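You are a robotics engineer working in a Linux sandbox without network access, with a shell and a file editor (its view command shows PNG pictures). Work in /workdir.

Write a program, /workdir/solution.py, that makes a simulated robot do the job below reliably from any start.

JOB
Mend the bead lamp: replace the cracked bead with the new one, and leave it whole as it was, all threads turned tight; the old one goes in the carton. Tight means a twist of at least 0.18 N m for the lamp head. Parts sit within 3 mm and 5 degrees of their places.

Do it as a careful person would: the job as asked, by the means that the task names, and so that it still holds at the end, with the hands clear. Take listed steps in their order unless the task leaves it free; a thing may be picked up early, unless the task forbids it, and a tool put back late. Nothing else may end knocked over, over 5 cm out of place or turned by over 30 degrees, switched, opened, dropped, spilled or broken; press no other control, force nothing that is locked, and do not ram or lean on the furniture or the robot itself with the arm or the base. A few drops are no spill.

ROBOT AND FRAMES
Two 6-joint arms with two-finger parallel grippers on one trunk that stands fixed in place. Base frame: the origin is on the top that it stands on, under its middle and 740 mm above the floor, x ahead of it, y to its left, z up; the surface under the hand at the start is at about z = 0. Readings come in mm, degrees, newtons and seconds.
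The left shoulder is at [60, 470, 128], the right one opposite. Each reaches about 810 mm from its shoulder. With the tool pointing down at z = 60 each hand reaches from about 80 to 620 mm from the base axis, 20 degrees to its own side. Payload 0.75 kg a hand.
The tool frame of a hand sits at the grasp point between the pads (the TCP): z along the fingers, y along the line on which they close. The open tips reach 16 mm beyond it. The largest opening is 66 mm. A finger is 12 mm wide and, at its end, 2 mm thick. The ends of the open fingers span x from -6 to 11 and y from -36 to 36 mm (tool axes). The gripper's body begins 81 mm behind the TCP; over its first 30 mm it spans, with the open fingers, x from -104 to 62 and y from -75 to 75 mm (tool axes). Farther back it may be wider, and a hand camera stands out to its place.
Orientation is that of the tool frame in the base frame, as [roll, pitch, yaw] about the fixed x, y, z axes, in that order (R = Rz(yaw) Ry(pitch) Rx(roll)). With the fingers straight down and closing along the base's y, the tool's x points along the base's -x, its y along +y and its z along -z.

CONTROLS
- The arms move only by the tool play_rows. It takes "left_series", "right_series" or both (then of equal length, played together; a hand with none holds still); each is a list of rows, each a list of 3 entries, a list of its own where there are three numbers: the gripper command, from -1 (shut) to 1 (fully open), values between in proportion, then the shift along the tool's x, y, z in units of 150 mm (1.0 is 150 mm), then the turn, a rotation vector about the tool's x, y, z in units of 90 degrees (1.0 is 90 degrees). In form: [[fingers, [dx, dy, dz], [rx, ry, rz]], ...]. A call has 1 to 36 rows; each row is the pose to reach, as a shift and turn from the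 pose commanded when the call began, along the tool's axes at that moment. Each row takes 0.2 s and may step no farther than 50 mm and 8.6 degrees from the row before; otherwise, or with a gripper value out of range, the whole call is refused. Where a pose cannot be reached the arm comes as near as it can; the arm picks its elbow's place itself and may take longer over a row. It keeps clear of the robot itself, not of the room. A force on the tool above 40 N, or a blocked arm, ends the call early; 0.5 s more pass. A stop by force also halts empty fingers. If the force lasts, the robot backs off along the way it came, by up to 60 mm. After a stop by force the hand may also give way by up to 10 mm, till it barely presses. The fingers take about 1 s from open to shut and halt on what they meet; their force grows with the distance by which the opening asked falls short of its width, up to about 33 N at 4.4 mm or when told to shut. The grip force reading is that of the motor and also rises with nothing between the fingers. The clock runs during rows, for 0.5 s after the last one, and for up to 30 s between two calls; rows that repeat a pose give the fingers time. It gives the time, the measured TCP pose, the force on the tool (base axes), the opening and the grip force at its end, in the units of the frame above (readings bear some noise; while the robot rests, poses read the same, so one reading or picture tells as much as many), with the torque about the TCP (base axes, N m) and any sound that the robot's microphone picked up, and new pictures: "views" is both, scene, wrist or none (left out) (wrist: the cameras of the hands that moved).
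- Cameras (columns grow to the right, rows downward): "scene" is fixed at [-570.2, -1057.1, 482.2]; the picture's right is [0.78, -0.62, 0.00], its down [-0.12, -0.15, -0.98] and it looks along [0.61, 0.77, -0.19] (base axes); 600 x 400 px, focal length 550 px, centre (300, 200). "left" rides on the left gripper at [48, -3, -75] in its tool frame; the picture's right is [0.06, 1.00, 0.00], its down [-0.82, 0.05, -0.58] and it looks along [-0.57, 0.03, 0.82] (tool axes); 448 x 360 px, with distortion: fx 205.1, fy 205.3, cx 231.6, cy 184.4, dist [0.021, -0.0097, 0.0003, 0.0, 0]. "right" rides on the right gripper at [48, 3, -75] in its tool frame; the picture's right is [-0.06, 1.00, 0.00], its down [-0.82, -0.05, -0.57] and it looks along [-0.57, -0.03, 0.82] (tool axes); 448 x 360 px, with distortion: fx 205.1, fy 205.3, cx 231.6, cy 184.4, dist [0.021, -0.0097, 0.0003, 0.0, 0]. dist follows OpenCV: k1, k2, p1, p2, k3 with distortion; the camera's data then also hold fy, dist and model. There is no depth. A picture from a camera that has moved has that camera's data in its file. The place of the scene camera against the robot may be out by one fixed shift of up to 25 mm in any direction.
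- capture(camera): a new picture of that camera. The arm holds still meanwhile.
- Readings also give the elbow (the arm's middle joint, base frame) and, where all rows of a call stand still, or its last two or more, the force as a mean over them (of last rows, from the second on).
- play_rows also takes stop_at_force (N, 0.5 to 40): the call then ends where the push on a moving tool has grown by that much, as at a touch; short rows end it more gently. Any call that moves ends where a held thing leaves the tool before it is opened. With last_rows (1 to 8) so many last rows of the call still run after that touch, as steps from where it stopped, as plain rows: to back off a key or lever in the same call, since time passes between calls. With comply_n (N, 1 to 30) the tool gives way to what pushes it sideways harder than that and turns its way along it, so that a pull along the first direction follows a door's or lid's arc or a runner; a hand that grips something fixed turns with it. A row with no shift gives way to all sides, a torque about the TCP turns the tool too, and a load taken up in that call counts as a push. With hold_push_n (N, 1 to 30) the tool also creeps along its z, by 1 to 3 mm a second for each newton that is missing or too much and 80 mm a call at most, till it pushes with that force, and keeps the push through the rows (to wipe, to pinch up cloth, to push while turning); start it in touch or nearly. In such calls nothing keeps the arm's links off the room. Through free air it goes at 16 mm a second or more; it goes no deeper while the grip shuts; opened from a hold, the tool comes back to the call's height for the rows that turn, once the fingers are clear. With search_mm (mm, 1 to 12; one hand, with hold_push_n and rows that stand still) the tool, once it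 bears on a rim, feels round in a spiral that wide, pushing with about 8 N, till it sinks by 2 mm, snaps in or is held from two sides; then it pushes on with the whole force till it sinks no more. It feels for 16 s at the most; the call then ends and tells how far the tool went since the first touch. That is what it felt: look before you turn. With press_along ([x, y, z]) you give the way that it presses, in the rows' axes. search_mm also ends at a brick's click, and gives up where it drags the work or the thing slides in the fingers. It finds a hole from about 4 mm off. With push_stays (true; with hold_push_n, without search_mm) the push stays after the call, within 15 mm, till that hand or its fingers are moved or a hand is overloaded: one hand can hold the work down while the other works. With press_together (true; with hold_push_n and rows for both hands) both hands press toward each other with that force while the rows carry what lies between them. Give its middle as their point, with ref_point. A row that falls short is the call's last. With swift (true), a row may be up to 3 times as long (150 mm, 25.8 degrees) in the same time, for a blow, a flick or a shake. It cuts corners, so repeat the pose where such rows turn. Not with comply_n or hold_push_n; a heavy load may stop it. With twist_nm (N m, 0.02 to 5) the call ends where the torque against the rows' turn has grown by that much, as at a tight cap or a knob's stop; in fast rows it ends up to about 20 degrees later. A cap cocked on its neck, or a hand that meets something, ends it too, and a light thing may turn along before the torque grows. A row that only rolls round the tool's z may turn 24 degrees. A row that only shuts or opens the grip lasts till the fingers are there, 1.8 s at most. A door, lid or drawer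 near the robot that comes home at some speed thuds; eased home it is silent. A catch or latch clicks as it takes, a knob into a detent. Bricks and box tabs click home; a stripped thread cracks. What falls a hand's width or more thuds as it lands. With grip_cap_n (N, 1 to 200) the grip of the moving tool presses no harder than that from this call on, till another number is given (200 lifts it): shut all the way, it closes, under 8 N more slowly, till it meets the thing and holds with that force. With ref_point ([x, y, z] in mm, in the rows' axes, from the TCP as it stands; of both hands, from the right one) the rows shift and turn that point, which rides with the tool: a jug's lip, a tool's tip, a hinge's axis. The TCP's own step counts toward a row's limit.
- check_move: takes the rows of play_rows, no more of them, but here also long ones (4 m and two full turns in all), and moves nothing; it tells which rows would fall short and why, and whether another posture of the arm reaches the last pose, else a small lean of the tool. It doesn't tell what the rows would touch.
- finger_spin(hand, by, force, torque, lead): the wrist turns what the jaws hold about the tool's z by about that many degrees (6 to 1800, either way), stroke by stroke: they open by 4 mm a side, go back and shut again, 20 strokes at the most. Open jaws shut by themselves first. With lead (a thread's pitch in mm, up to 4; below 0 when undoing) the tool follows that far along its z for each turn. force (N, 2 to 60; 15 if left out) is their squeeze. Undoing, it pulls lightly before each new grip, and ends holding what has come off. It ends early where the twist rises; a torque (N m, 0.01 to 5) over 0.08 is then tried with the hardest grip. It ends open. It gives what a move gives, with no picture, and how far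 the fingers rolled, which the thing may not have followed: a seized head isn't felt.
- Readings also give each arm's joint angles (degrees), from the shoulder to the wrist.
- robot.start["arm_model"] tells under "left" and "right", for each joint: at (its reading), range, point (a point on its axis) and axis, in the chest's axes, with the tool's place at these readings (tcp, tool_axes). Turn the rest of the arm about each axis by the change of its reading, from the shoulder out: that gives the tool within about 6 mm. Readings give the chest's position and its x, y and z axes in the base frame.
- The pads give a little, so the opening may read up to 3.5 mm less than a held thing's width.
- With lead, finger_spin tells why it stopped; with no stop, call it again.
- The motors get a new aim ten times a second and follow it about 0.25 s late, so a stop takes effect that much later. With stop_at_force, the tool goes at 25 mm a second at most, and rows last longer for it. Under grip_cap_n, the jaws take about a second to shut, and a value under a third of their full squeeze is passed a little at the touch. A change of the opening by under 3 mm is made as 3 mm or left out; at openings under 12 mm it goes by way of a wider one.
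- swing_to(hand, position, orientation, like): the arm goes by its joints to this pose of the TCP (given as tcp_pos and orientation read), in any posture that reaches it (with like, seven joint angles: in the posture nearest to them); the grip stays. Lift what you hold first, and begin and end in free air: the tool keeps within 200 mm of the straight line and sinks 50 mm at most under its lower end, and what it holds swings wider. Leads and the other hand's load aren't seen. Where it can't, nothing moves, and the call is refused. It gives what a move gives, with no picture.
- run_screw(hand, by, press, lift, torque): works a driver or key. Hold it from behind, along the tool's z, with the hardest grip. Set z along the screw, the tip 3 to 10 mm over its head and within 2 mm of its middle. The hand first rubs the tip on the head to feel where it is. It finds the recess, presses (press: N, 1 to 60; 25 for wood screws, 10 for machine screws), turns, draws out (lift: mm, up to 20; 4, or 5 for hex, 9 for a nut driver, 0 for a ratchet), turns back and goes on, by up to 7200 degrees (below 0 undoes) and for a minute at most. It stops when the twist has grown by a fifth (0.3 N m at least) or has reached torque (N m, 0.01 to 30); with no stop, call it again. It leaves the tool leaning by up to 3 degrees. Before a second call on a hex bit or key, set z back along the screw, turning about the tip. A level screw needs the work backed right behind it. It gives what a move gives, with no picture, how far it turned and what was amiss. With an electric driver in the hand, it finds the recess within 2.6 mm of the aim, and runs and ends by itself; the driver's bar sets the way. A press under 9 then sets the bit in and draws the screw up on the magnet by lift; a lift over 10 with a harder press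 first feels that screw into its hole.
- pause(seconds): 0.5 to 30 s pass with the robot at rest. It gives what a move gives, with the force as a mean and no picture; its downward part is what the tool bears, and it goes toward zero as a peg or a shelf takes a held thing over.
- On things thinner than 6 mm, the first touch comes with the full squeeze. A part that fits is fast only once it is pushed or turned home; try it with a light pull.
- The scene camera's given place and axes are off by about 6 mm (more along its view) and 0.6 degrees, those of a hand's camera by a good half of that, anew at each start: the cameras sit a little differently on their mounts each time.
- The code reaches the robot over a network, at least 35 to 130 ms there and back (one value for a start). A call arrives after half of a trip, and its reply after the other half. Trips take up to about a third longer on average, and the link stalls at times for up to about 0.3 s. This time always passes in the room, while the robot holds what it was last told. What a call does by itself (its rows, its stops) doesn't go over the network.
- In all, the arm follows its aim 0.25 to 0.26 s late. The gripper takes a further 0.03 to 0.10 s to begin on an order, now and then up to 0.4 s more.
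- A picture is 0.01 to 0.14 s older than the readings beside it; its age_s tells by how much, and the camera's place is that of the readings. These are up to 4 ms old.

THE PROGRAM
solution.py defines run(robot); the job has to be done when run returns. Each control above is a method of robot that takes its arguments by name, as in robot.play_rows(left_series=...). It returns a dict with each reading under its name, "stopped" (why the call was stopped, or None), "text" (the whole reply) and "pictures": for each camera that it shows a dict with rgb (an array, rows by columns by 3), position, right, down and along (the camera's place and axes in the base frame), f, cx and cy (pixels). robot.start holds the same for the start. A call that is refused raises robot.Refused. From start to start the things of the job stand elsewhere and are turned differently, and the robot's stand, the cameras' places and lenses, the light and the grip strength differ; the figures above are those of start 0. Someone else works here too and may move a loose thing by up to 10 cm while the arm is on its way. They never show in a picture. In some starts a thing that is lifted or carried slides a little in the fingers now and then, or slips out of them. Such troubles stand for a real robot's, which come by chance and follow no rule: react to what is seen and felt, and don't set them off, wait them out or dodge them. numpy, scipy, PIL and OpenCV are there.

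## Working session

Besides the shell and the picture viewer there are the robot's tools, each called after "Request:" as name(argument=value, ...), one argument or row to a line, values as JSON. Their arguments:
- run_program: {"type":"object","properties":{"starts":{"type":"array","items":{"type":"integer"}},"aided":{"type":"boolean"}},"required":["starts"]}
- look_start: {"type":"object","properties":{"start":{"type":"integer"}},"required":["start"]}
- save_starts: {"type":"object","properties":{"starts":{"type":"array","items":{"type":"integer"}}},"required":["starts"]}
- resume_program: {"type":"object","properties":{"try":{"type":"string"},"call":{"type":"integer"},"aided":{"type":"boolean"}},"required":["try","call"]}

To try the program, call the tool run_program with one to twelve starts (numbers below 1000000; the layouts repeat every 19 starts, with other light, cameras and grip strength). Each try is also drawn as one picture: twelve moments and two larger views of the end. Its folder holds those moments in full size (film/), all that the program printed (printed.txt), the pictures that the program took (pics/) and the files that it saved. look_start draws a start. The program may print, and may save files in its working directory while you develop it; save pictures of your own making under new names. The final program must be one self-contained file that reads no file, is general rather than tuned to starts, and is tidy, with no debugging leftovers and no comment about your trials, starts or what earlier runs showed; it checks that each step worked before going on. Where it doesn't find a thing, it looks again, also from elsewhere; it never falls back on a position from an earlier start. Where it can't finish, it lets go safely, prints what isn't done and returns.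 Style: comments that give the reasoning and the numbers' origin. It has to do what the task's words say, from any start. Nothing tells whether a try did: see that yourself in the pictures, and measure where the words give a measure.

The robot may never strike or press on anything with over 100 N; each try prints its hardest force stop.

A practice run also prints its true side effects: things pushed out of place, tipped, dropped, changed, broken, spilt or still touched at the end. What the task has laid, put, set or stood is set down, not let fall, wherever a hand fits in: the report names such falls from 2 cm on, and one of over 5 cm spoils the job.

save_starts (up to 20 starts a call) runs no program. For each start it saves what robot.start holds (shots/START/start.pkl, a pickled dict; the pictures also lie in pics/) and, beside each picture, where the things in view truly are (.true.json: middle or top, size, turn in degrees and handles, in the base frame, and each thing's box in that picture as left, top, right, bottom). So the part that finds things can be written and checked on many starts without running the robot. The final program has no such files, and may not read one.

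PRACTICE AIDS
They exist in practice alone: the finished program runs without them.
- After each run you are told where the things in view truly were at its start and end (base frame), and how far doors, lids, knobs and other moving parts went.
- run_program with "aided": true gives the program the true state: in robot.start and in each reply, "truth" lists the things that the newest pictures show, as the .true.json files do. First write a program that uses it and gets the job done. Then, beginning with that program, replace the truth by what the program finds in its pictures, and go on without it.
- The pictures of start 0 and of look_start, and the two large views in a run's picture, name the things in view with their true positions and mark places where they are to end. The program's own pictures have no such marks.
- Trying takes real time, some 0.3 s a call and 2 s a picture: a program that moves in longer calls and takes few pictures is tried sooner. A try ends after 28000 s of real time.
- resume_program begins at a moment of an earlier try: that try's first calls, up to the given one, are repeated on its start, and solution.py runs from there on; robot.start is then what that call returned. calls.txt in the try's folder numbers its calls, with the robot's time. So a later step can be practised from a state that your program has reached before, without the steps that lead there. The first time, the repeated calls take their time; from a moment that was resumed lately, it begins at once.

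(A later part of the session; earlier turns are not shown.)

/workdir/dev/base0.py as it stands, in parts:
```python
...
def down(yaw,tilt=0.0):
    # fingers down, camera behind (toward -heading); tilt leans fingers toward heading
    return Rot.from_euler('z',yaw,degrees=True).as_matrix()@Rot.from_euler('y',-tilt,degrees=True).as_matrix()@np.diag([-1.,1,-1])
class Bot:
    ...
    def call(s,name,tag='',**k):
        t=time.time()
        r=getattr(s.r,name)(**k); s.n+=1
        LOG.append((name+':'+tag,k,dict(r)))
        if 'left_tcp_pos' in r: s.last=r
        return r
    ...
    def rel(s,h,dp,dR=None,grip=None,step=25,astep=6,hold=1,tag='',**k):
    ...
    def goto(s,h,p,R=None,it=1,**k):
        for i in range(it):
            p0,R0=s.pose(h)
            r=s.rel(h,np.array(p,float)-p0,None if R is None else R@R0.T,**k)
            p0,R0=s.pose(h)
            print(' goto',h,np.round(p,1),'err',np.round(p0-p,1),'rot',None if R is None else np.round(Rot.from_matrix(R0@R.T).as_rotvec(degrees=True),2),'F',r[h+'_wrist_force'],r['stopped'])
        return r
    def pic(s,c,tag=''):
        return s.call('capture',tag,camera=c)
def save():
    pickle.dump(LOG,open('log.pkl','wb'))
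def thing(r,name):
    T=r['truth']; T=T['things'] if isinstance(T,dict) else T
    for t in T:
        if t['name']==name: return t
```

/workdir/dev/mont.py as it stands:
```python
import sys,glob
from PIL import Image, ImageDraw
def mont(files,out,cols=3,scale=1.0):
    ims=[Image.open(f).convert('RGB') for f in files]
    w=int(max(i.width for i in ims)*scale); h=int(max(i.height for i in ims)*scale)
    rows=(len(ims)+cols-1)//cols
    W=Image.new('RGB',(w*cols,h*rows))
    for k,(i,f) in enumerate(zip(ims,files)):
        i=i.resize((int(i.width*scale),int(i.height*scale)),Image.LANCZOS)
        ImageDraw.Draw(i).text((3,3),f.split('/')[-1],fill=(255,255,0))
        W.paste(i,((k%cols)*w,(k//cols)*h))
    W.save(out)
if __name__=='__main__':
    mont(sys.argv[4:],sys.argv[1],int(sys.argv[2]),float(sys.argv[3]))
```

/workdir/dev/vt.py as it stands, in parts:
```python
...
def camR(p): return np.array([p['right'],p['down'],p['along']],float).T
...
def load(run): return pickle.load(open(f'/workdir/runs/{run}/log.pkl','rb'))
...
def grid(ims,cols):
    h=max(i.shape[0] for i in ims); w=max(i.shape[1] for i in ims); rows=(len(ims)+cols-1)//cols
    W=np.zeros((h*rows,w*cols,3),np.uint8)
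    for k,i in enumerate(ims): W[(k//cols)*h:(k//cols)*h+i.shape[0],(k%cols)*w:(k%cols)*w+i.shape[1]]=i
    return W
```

View /workdir/viz/m.png

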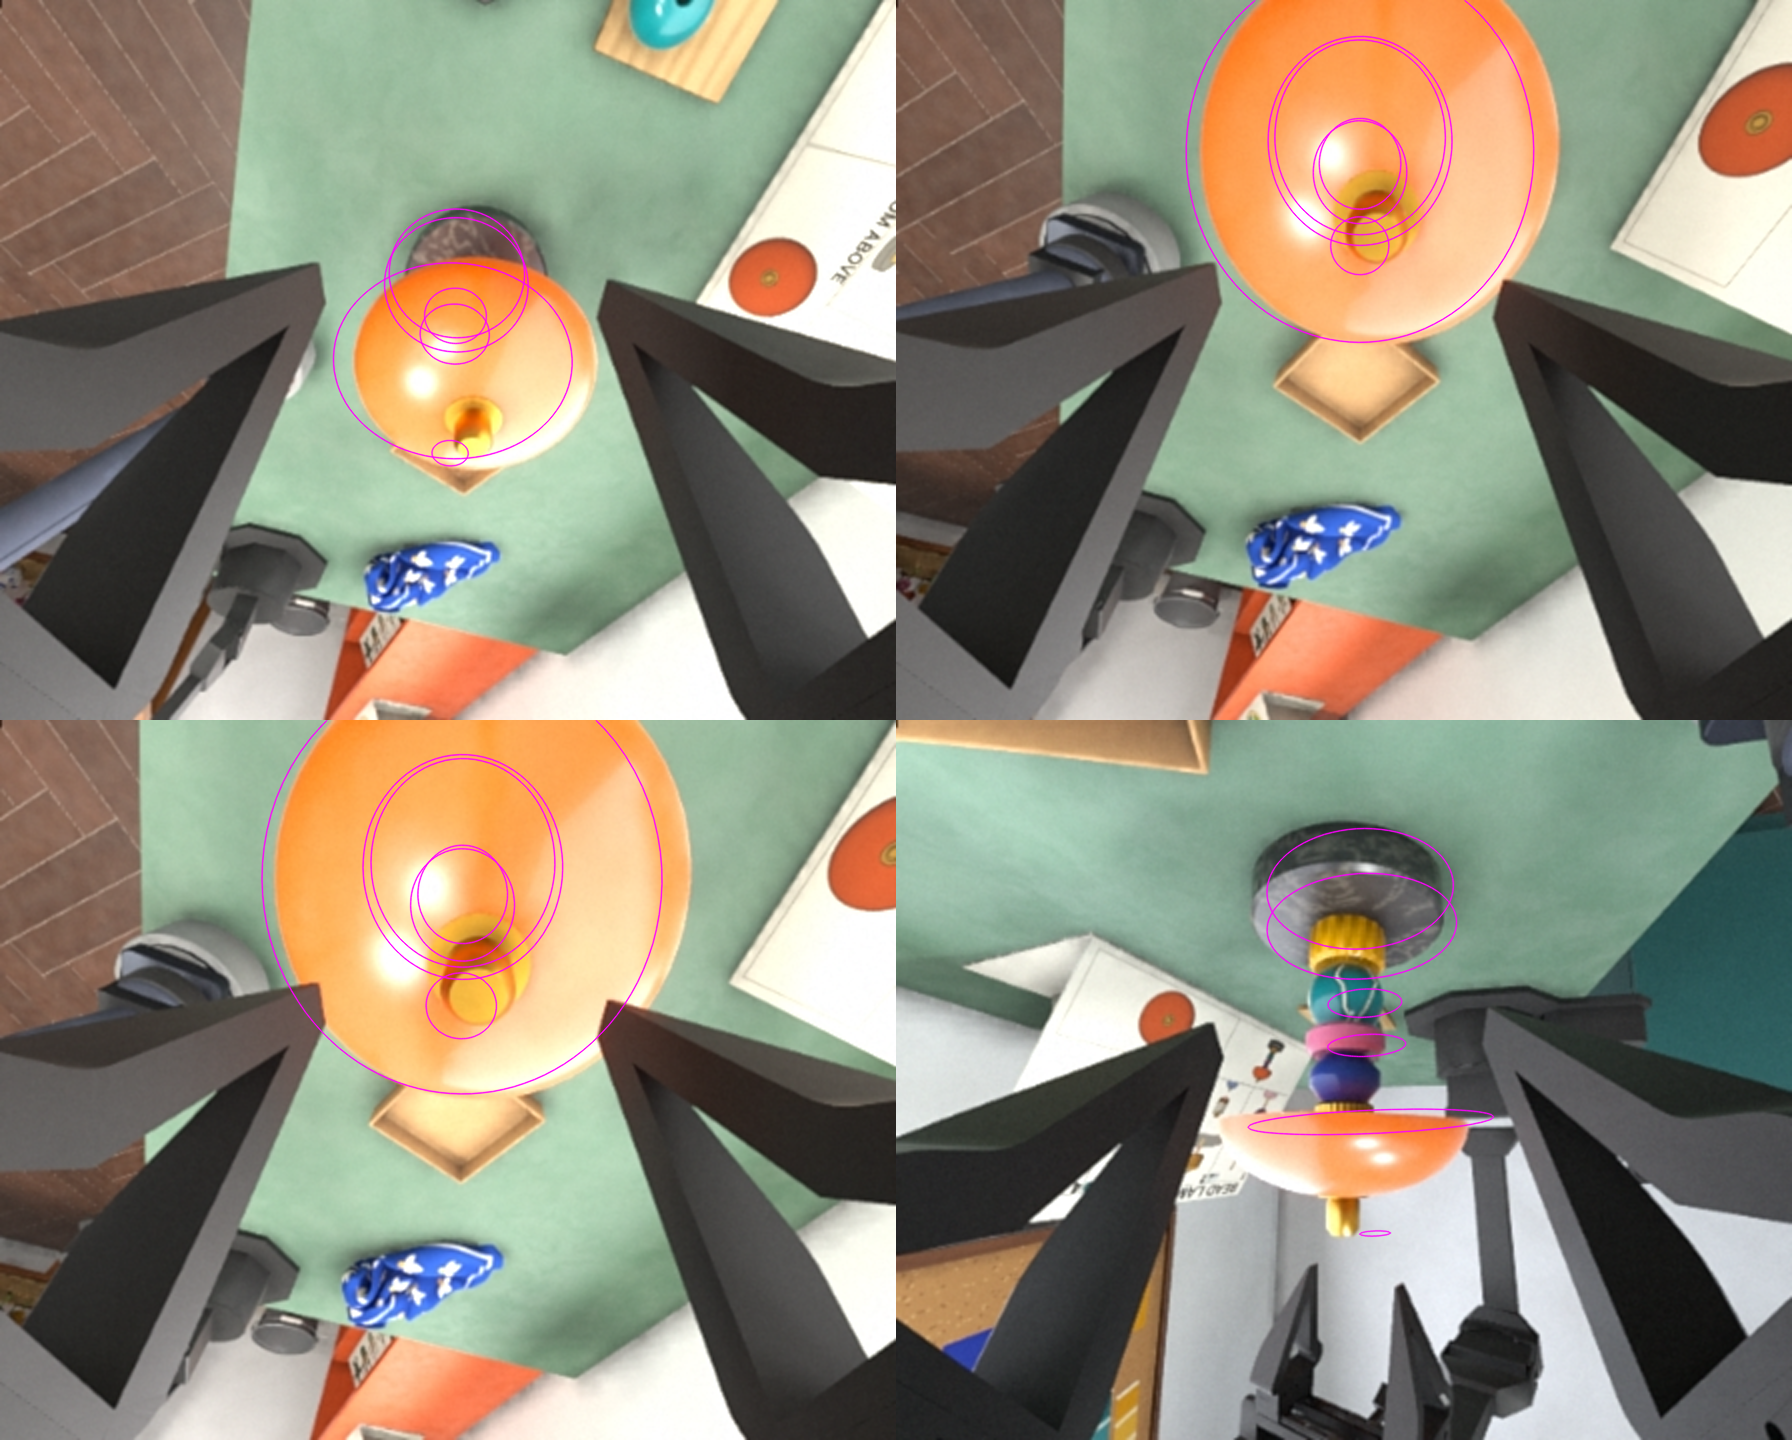

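```bash
cd /workdir; cat >> dev/base0.py <<'EOF'
def show(r,*names):
    for n in names:
        t=thing(r,n)
        print('   T',n,None if t is None else (t['centre'],'yaw',t['yaw'],'tilt',t['tilt']))
def brief(r,h='left'):
    print('   R',r['clock'],r[h+'_tcp_pos'],r[h+'_orientation'],'F',r[h+'_wrist_force'],'M',r[h+'_wrist_torque'],'w',r[h+'_width'],'g',r[h+'_grasp_force'],r['stopped'],[l for l in r['text'].split('\n') if not l.startswith(('left_','right_','clock','chest','left joints','right joints'))])
def grip(b,h,g,n=2,**k):
    b.grip[h]=g
    r=b.call('play_rows','grip',**{h+'_series':[[g,[0,0,0],[0,0,0]]]*n},**k); brief(r,h); return r
EOF
cat > /tmp/a.py <<'EOF'
import sys; sys.path.insert(0,'/workdir/dev')
from vt import *
L=load('002_start0')
P=[p for n,k,r in L[1:] for c,p in r.get('pictures',{}).items() if c=='left']
def hit(p,uv,z):
    d=camR(p)@np.array([(uv[0]-p['cx'])/p['f'],(uv[1]-p['cy'])/p['fy'],1]); t=p['position']
    return t+d*(z-t[2])/d[2]
print(hit(P[3],(240,137.5),244),hit(P[2],(241,117),244))
EOF
python3 /tmp/a.py
cat > dev/e2.py <<'EOF'
def run(robot):
    b=Bot(robot)
    try:
        L=np.array([182,175.]); S=np.array([60,470.])
        head=np.degrees(np.arctan2(*(L-S)[::-1])); u=(L-S)/np.linalg.norm(L-S)
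        SR=np.array([60,-470.]); v=(L-SR)/np.linalg.norm(L-SR); hr=np.degrees(np.arctan2(v[1],v[0]))
        b.goto('right',[*(L-v*300),300],down(hr,20),it=1)
        b.goto('right',[*(L-v*200),180],down(hr,45),it=1)
        A=np.array([185.0,180.0])
        b.goto('left',[*A,300],down(head),it=1)
        b.goto('left',[*A,238],down(head),it=3); b.pic('left'); b.pic('right')
        r=grip(b,'left',-1); b.pic('left'); show(r,'dome shade','lamp head','lamp foot')
        for i in range(3):
            r=b.rel('left',(0,0,8),stop_at_force=20); brief(r); show(r,'dome shade','lamp head','lamp foot')
        b.pic('right')
        r=b.rel('left',(0,0,45),stop_at_force=20); brief(r); show(r,'dome shade','lamp head','lamp foot')
        b.pic('right'); b.pic('left')
        for ang in (-40,0,40,70):
            a=np.radians(ang); q=S+np.array([np.cos(a),np.sin(a)])*(260 if ang<60 else 330)
            r=b.goto('left',[*q,340],down(ang)); brief(r); show(r,'dome shade')
        r=b.goto('left',[*q,100],down(ang),it=2); brief(r); show(r,'dome shade')
        r=b.rel('left',(0,0,-50),stop_at_force=6); brief(r); show(r,'dome shade'); b.pic('left')
        r=grip(b,'left',1); show(r,'dome shade')
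        r=b.goto('left',[*q,300],down(ang)); b.pic('left')
        r=b.goto('left',[*(S+[260,0]),340],down(0))
        b.goto('left',[*(A-u*50),270],down(head),it=1);b.pic('left')
        b.goto('left',[*A,250],down(head),it=2); b.pic('left'); b.pic('right')
    finally: save()
EOF
cat dev/base0.py dev/e2.py > solution.py
```

```text
[185.46406773 180.52809049 244.        ] [186.0800337  181.57328706 244.        ]
```

Request:
run_program(
  starts=[0],
  aided=true,
)

```text
start 0: the program ran to its end; ended at 49 s after 35 calls; force stops 0; side effects: none; picture: runs/003_start0/film.png
truly, at the start (base frame, mm): lamp foot middle [182.0, 175.0, 85.0], turned -80.0 degrees; yellow drum middle [182.0, 175.0, 45.0], turned -80.0 degrees; bead middle [217.0, 417.0, 31.0], turned 26.0 degrees; pink disc middle [182.0, 175.0, 115.0], turned -80.0 degrees; blue spindle middle [182.0, 175.0, 141.0], turned -80.0 degrees; dome shade middle [182.0, 175.0, 208.0], turned -80.0 degrees; cracked bead middle [182.0, 175.0, 83.0], turned -80.0 degrees; scrap tray top [256.0, -40.0, 4.0], turned -108.0 degrees; leaflet middle [472.0, 408.0, 133.0], turned -80.0 degrees; scarf middle [307.0, -371.0, 25.0], its own corners [[291.0, -389.0, 6.0], [272.0, -489.0, 36.0], [252.0, -434.0, 53.0], [410.0, -254.0, 1.0]], 25% lying open; small board middle [238.0, 436.0, 4.0], turned -85.0 degrees
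truly, at the end (base frame, mm): lamp foot middle [182.0, 175.0, 85.0], turned -80.0 degrees; yellow drum middle [182.0, 175.0, 45.0], turned -80.0 degrees; bead middle [217.0, 417.0, 31.0], turned 26.0 degrees; pink disc middle [182.0, 175.0, 115.0], turned -80.0 degrees; blue spindle middle [182.0, 175.0, 141.0], turned -80.0 degrees; dome shade middle [176.0, 786.0, 36.0], turned 59.0 degrees; lamp head middle [182.0, 175.0, 186.0], turned -80.0 degrees; cracked bead middle [182.0, 175.0, 83.0], turned -80.0 degrees; scrap tray top [256.0, -40.0, 4.0], turned -108.0 degrees; carton middle [256.0, -40.0, 14.0], turned -108.0 degrees; small board middle [238.0, 436.0, 4.0], turned -85.0 degrees; leaflet middle [472.0, 408.0, 133.0], turned -80.0 degrees; scarf middle [307.0, -371.0, 25.0], its own corners [[291.0, -389.0, 6.0], [272.0, -489.0, 36.0], [252.0, -434.0, 53.0], [410.0, -254.0, 1.0]], 25% lying open
-0.09, 0.0] w 20.8 g 33.2 None []
   T dome shade ([262.0, 293.0, 305.0], 'yaw', -53.0, 'tilt', 3)
 goto left [320. 470. 340.] err [-5.6  3.3  4.2] rot [-1.4  -0.6  -0.01] F [-3.0, -1.2, -4.4] None
   R 24.5 [314.4, 473.3, 344.2] [-178.6, 0.6, -180.0] F [-3.0, -1.2, -4.4] M [-0.03, 0.11, 0.04] w 20.8 g 32.7 None []
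   T dome shade ([320.0, 470.0, 316.0], 'yaw', -13.0, 'tilt', 4)
 goto left [259.2 637.1 340. ] err [-0.4 -1.6 -1.5] rot [-0.81 -0.28 -0.1 ] F [-2.2, -1.8, -4.0] None
   R 26.6 [258.8, 635.5, 338.5] [-179.2, -0.3, -140.1] F [-2.2, -1.8, -4.0] M [-0.08, 0.08, -0.01] w 20.8 g 33.5 None []
   T dome shade ([266.0, 638.0, 310.0], 'yaw', 27.0, 'tilt', 4)
 goto left [172.9 780.1 340. ] err [ 0.5  2.1 -1. ] rot [-0.11 -0.6   0.1 ] F [-1.4, -5.3, -5.6] None
   R 28.8 [173.4, 782.2, 339.0] [-179.4, 0.1, -109.9] F [-1.4, -5.3, -5.6] M [0.1, -0.03, 0.05] w 20.8 g 33.1 None []
   T dome shade ([178.0, 789.0, 309.0], 'yaw', 57.0, 'tilt', 3)
 goto left [172.9 780.1 100. ] err [-0.1  1.9  3.7] rot [ 0.31 -0.32  0.5 ] F [-0.5, -0.3, 0.9] None
 goto left [172.9 780.1 100. ] err [-0.8  0.1  0. ] rot [0.2  0.25 0.  ] F [-0.6, 0.7, 0.8] None
   R 32.5 [172.1, 780.2, 100.0] [179.7, 0.1, -110.0] F [-0.6, 0.7, 0.8] M [-0.14, 0.01, 0.0] w 20.7 g 33.2 None []
   T dome shade ([177.0, 785.0, 70.0], 'yaw', 58.0, 'tilt', 2)
   R 35.0 [173.7, 780.6, 66.0] [179.7, 0.4, -110.1] F [-0.7, 1.3, -0.1] M [0.15, -0.04, 0.01] w 20.2 g 33.1 stopped in row 3 (left hand): the force on the tool changed by as much as was asked; the commanded pose now lies on the row's line, as far along as the tool got ["stopped in row 3 (left hand): the force on the tool changed by as much as was asked; the commanded pose now lies on the row's line, as far along as the tool got"]
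   T dome shade ([177.0, 786.0, 36.0], 'yaw', 59.0, 'tilt', 0)
   R 36.6 [172.9, 777.9, 66.6] [179.8, -0.5, -110.1] F [-0.1, -1.8, -1.4] M [0.09, -0.02, 0.01] w 66.0 g 0.1 None []
   T dome shade ([176.0, 786.0, 36.0], 'yaw', 59.0, 'tilt', 0)
 goto left [172.9 780.1 300. ] err [ 1.1 -0.5 -1.1] rot [-0.25  0.2  -0.1 ] F [-1.1, -2.7, -4.0] None
 goto left [320. 470. 340.] err [-2.4 -0.9 -2.1] rot [ 1.2 -0.1  0. ] F [-3.3, 0.9, -3.0] None
 goto left [165.9 226.2 270. ] err [ 2.3  4.7 -0.4] rot [ 0.48 -0.12  0.53] F [-0.4, 3.0, -2.0] None
 goto left [185. 180. 250.] err [-0.6 -0.5 -0.3] rot [ 0.05  0.13 -0.17] F [-1.6, 3.3, -1.8] None
 goto left [185. 180. 250.] err [ 0.  -1.5  1.1] rot [-0.13  0.05 -0.37] F [-1.5, 3.2, -2.1] None
```

```bash
cd /workdir; head -24 runs/003_start0/printed.txt | cut -c1-250;  python3 dev/mont.py viz/m.png 4 1.0 $(ls runs/003_start0/pics/*.png | tail -n +4)
```

```text
 goto right [ 126.2 -119.8  300. ] err [-0.4 -3.2 -3.6] rot [-1.07 -0.28 -0.26] F [-1.8, -3.4, -3.1] None
 goto right [144.8 -21.5 180. ] err [0.3 3.4 4.8] rot [ 0.74 -0.42  0.13] F [0.4, 0.0, 1.8] None
 goto left [185. 180. 300.] err [-1.2  3.9 -0.8] rot [ 0.29 -0.42  0.63] F [-0.7, 4.2, -2.5] None
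 goto left [185. 180. 238.] err [ 0.9 -3.9  0.5] rot [ 0.21 -0.24 -0.37] F [1.8, -1.6, 2.0] None
 goto left [185. 180. 238.] err [-0.3 -2.7 -3. ] rot [ 0.48  0.41 -0.37] F [1.7, -2.8, 2.0] None
 goto left [185. 180. 238.] err [ 0.1 -0.6 -2.9] rot [ 0.33  0.25 -0.07] F [1.1, -3.5, 2.2] None
   R 14.2 [185.1, 180.7, 236.5] [-179.7, -0.1, 112.5] F [1.1, -2.2, 0.7] M [0.07, 0.05, 0.0] w 20.8 g 33.1 None []
   T dome shade ([182.0, 175.0, 209.0], 'yaw', -80.0, 'tilt', 3)
   T lamp head ([182.0, 175.0, 186.0], 'yaw', -80.0, 'tilt', 0)
   T lamp foot ([182.0, 175.0, 85.0], 'yaw', -80.0, 'tilt', 0)
   R 15.3 [184.9, 180.8, 241.7] [-179.7, -0.2, 112.5] F [-0.1, -1.4, -4.5] M [-0.19, -0.11, 0.0] w 20.8 g 33.3 None []
   T dome shade ([182.0, 175.0, 214.0], 'yaw', -80.0, 'tilt', 3)
   T lamp head ([182.0, 175.0, 186.0], 'yaw', -80.0, 'tilt', 0)
   T lamp foot ([182.0, 175.0, 85.0], 'yaw', -80.0, 'tilt', 0)
   R 16.4 [184.7, 182.0, 249.6] [-179.7, -0.3, 112.5] F [-0.4, 1.1, -3.5] M [-0.1, 0.0, -0.01] w 20.8 g 33.3 None []
   T dome shade ([182.0, 176.0, 222.0], 'yaw', -80.0, 'tilt', 3)
   T lamp head ([182.0, 175.0, 186.0], 'yaw', -80.0, 'tilt', 0)
   T lamp foot ([182.0, 175.0, 85.0], 'yaw', -80.0, 'tilt', 0)
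   R 17.4 [184.7, 181.8, 259.1] [-179.7, -0.1, 112.5] F [-0.4, 1.6, -4.3] M [-0.11, -0.04, 0.0] w 20.8 g 32.9 None []
   T dome shade ([182.0, 176.0, 231.0], 'yaw', -80.0, 'tilt', 3)
   T lamp head ([182.0, 175.0, 186.0], 'yaw', -80.0, 'tilt', 0)
   T lamp foot ([182.0, 175.0, 85.0], 'yaw', -80.0, 'tilt', 0)
   R 20.1 [183.2, 185.3, 308.5] [-179.8, 0.8, 112.4] F [-0.8, 3.6, -4.8] M [-0.09, 0.0, 0.01] w 20.8 g 32.8 None []
   T dome shade ([181.0, 179.0, 281.0], 'yaw', -81.0, 'tilt', 3)
```

View /workdir/viz/m.png

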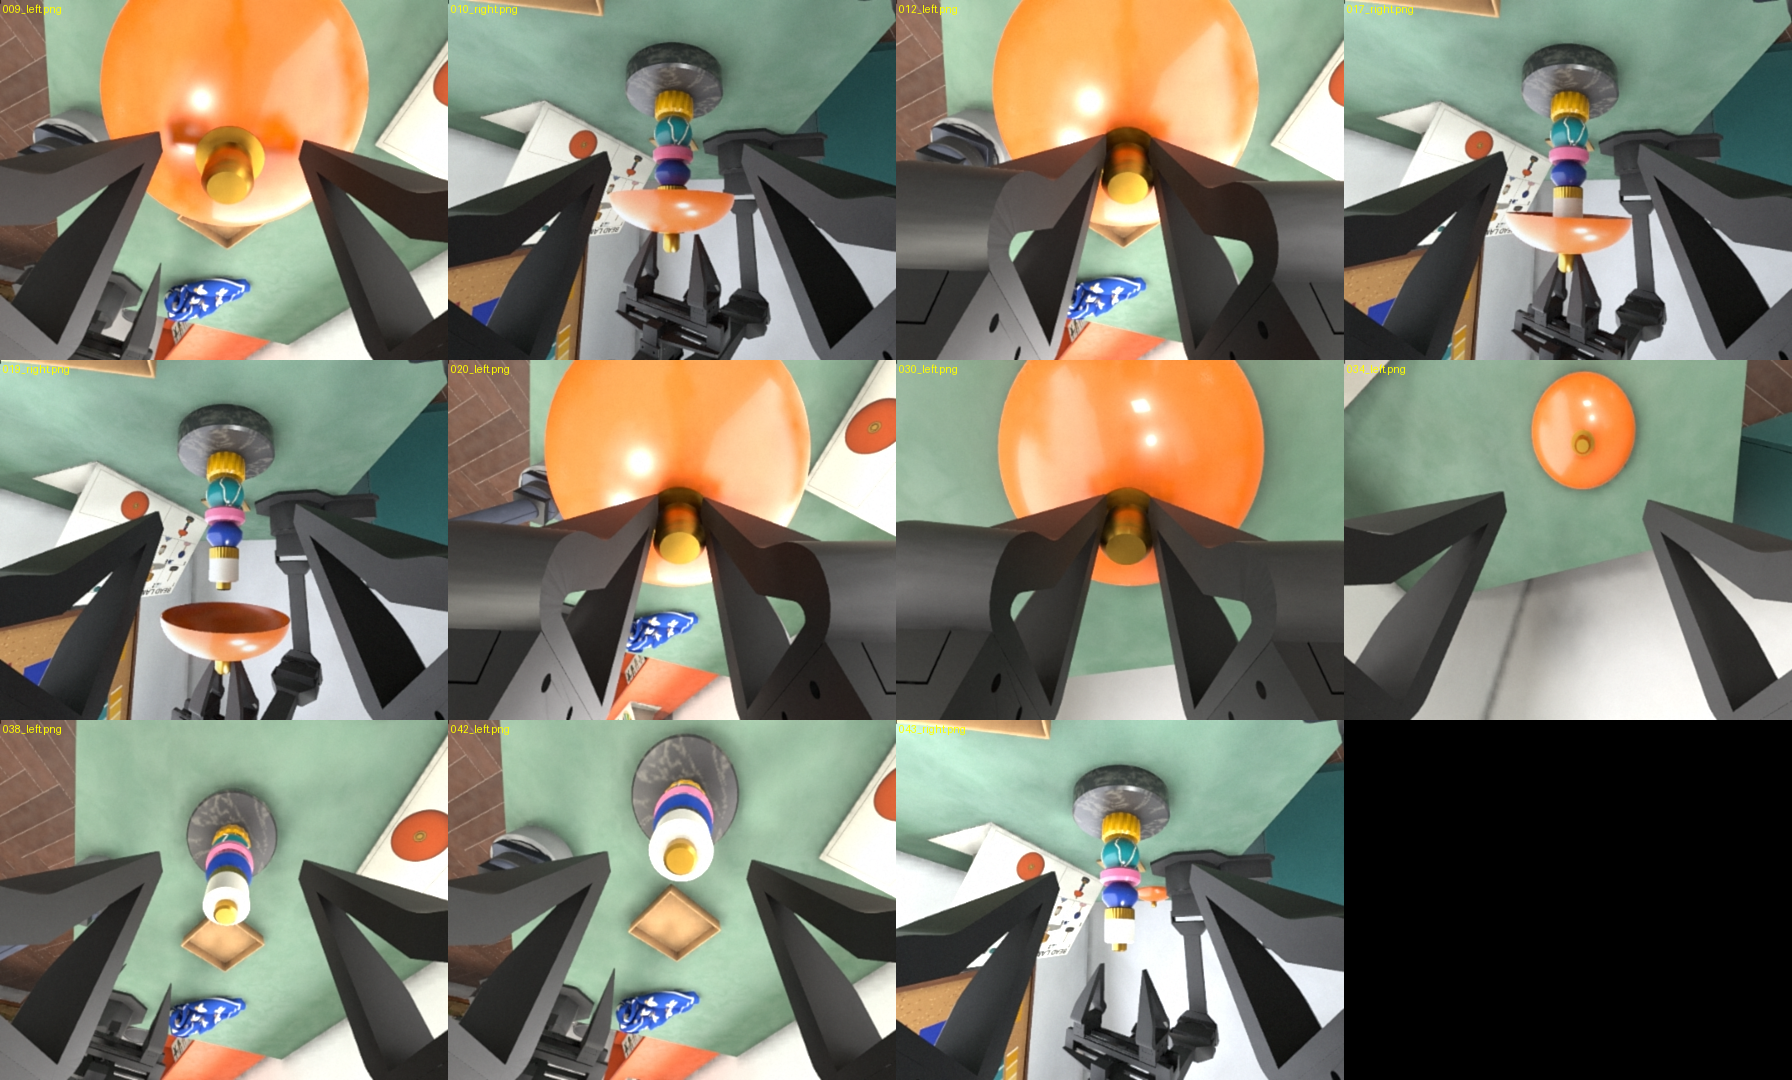

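```bash
cd /workdir; cat > dev/e3.py <<'EOF'
def run(robot):
    b=Bot(robot)
    try:
        b.call('pause',seconds=0.5)
        L=np.array([182,175.]); S=np.array([60,470.])
        head=np.degrees(np.arctan2(*(L-S)[::-1])); u=(L-S)/np.linalg.norm(L-S)
        SR=np.array([60,-470.]); v=(L-SR)/np.linalg.norm(L-SR); hr=np.degrees(np.arctan2(v[1],v[0]))
        b.goto('left',[*(L-u*60),320],down(head))
        for z,d in ((195,60),(141,60),(100,60),(60,85)):
            b.goto('right',[*(L-v*d),z],down(hr,55)); b.pic('right')
        b.goto('right',[*(L-v*150),200],down(hr,45))
        b.goto('right',[*(L-v*350),300],down(hr,20))
        def view(q,z,yaw,tilt=0,side=0):
            R=down(yaw,tilt)
            R=R@Rot.from_euler('x',side,degrees=True).as_matrix()
            b.goto('left',[*q,z],R); b.pic('left')
        def dirn(a): return np.array([np.cos(np.radians(a)),np.sin(np.radians(a))])
        for da in (0,45,90,135,160,90,0,-45,-90,-135):
            view(L-dirn(head+da)*50,270,head+da)
        view(L-dirn(head-60)*50,320,head-60)
        view(L-u*50,330,head)
        view(L-u*120,250,head)
        view(L-u*120,150,head)
        view(L-u*100,90,head,10)
        view(L-u*80,200,head,25)
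        view(L-u*30,280,head,-15)
        view(L-u*50,270,head,0,20)
        view(L-u*50,270,head,0,-20)
        view(L-u*50,270,head)
        w=dirn(head+90)
        view(L+w*130,270,head+90+180-10)
        view(L+w*130,130,head+90+180-10)
        view(L+w*130,300,head)
        view(L+[-20,150],300,-20)
        view([240,436],200,-10)
        view([240,436],120,-10)
        view([300,640],300,30)
        view([160,720],250,68)
        view([300,470],330,0)
        view([240,50],300,-70)
        view([250,0],300,-70)
        view(L-u*0,280,head)
    finally: save()
EOF
cat dev/base0.py dev/e3.py > solution.py
```

```text
(no output)
```

Request:
resume_program(
  try="runs/003_start0",
  call=35,
  aided=true,
)

```text
start 0: the program ran to its end; ended at 141 s after 76 calls; force stops 0; side effects: none; picture: runs/004_start0/film.png
truly, at the start (base frame, mm): lamp foot middle [182.0, 175.0, 85.0], turned -80.0 degrees; yellow drum middle [182.0, 175.0, 45.0], turned -80.0 degrees; bead middle [217.0, 417.0, 31.0], turned 26.0 degrees; pink disc middle [182.0, 175.0, 115.0], turned -80.0 degrees; blue spindle middle [182.0, 175.0, 141.0], turned -80.0 degrees; dome shade middle [182.0, 175.0, 208.0], turned -80.0 degrees; cracked bead middle [182.0, 175.0, 83.0], turned -80.0 degrees; scrap tray top [256.0, -40.0, 4.0], turned -108.0 degrees; leaflet middle [472.0, 408.0, 133.0], turned -80.0 degrees; scarf middle [307.0, -371.0, 25.0], its own corners [[291.0, -389.0, 6.0], [272.0, -489.0, 36.0], [252.0, -434.0, 53.0], [410.0, -254.0, 1.0]], 25% lying open; small board middle [238.0, 436.0, 4.0], turned -85.0 degrees
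truly, at the end (base frame, mm): lamp foot middle [182.0, 175.0, 85.0], turned -80.0 degrees; yellow drum middle [182.0, 175.0, 45.0], turned -80.0 degrees; bead middle [217.0, 417.0, 31.0], turned 26.0 degrees; pink disc middle [182.0, 175.0, 115.0], turned -80.0 degrees; blue spindle middle [182.0, 175.0, 141.0], turned -80.0 degrees; dome shade middle [176.0, 786.0, 36.0], turned 59.0 degrees; lamp head middle [182.0, 175.0, 186.0], turned -80.0 degrees; cracked bead middle [182.0, 175.0, 83.0], turned -80.0 degrees; scrap tray top [256.0, -40.0, 4.0], turned -108.0 degrees; carton middle [256.0, -40.0, 14.0], turned -108.0 degrees; small board middle [238.0, 436.0, 4.0], turned -85.0 degrees; scarf middle [307.0, -371.0, 25.0], its own corners [[291.0, -389.0, 6.0], [272.0, -489.0, 36.0], [252.0, -434.0, 53.0], [410.0, -254.0, 1.0]], 25% lying open; leaflet middle [472.0, 408.0, 133.0], turned -80.0 degrees
4] rot [-0.58  0.09 -0.07] F [1.1, -4.5, 1.8] None
 goto left [201.2 221.2 270. ] err [-2.6  3.8  4.3] rot [-0.84 -0.19 -0.06] F [-2.0, 2.7, -2.4] None
 goto left [228.2 194.1 270. ] err [-0.1 -0.3 -0.1] rot [ 0.04 -0.09 -0.27] F [-2.5, 3.5, -2.1] None
 goto left [228.2 155.8 270. ] err [2.6 2.  0.6] rot [-0.22 -0.02  0.63] F [-1.6, 2.7, -1.8] None
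 goto left [212.5 214.7 320. ] err [ 2.  -7.2 -8.2] rot [ 1.4   0.81 -0.96] F [0.4, -1.8, -0.9] None
 goto left [162.9 221.2 330. ] err [ 0.  -0.4  2.9] rot [-0.55 -0.77  0.24] F [2.5, -4.2, 3.5] None
 goto left [136.1 285.9 250. ] err [-1.8  2.2  2.2] rot [-0.37 -0.15  0.03] F [1.3, -3.3, 1.8] None
 goto left [136.1 285.9 150. ] err [-0.9  0.9  4.2] rot [-0.96 -0.29 -0.07] F [-0.4, 0.2, 1.5] None
 goto left [143.8 267.4  90. ] err [ 0.3 -0.4  1.8] rot [-0.09 -0.04  0.33] F [-0.1, 0.6, 4.3] None
 goto left [151.4 248.9 200. ] err [  0.3   0.7 -12.2] rot [1.94 0.8  0.03] F [0.2, -2.4, -2.8] None
 goto left [170.5 202.7 280. ] err [-0.4  2.   8. ] rot [-1.57 -0.65  0.03] F [-0.9, 3.5, -3.1] None
 goto left [162.9 221.2 270. ] err [ 1.8 -2.8 -4.1] rot [ 1.22  0.72 -0.07] F [1.6, -3.7, 3.6] None
 goto left [162.9 221.2 270. ] err [-2.1 -0.1  2.8] rot [-1.15 -0.36 -0.27] F [0.6, -2.4, 1.1] None
 goto left [162.9 221.2 270. ] err [-0.9  1.6 -4.9] rot [1.72 0.28 0.13] F [-0.3, -0.2, -1.4] None
 goto left [302.1 224.7 270. ] err [-0.9  1.5  6.4] rot [-1.61 -0.15  0.23] F [-3.2, 2.8, -2.6] None
 goto left [302.1 224.7 130. ] err [ 2.8 -0.1  4.2] rot [-0.52 -0.42  0.03] F [0.1, -0.4, 2.2] None
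 goto left [302.1 224.7 300. ] err [-0.2 -0.5 -4.2] rot [ 0.56  0.23 -0.37] F [-3.0, 2.4, -2.6] None
 goto left [162. 325. 300.] err [ 2.8 -4.1  0.4] rot [-0.   0.   0.2] F [2.9, -2.7, 1.2] None
 goto left [240 436 200] err [-3.3  2.5  2.8] rot [-0.4  -0.54 -0.1 ] F [-0.6, -1.2, 2.1] None
 goto left [240 436 120] err [0.2 0.4 0.8] rot [0.03 0.2  0.1 ] F [-1.8, 1.2, 1.7] None
 goto left [300 640 300] err [-2.  -2.2 -6. ] rot [-0.15  0.26 -0.2 ] F [-2.0, -2.4, -3.2] None
 goto left [160 720 250] err [ 4.1  1.2 -1.6] rot [-1.07  0.54 -0.2 ] F [1.4, 3.2, 1.8] None
 goto left [300 470 330] err [-3.1 -1.7 -1. ] rot [ 1.2 -0.4  0.4] F [-2.4, 0.1, -4.3] None
 goto left [240  50 300] err [ 3.5  1.5 -2.2] rot [ 0.39 -0.18  0.6 ] F [-2.1, 6.4, -5.1] None
 goto left [250   0 300] err [-4.1 30.3 -0.6] rot [ 0.26 -0.12 -0.1 ] F [-1.6, 3.8, -1.6] None
 goto left [182. 175. 280.] err [ 0.5 -4.2 -7.5] rot [ 1.33  0.44 -0.37] F [2.0, -4.1, 2.7] None
```

```bash
cd /workdir; cat > /tmp/a.py <<'EOF'
import sys; sys.path.insert(0,'/workdir/dev')
from vt import *
L=load('004_start0')
P=[p for n,k,r in L[1:] for c,p in r.get('pictures',{}).items() if c=='right']
ims=[cv2.resize(p['rgb'][::-1,::-1,::-1][20:340,150:300],None,fx=3,fy=3,interpolation=cv2.INTER_CUBIC) for p in P]
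cv2.imwrite('/workdir/viz/m.png',grid(ims,4))
P=[p for n,k,r in L[1:] for c,p in r.get('pictures',{}).items() if c=='left']
ims=[cv2.resize(p['rgb'][:,:,::-1],None,fx=.55,fy=.55,interpolation=cv2.INTER_AREA) for p in P]
cv2.imwrite('/workdir/viz/m2.png',grid(ims,8))
EOF
python3 /tmp/a.py
```

```text
(no output)
```

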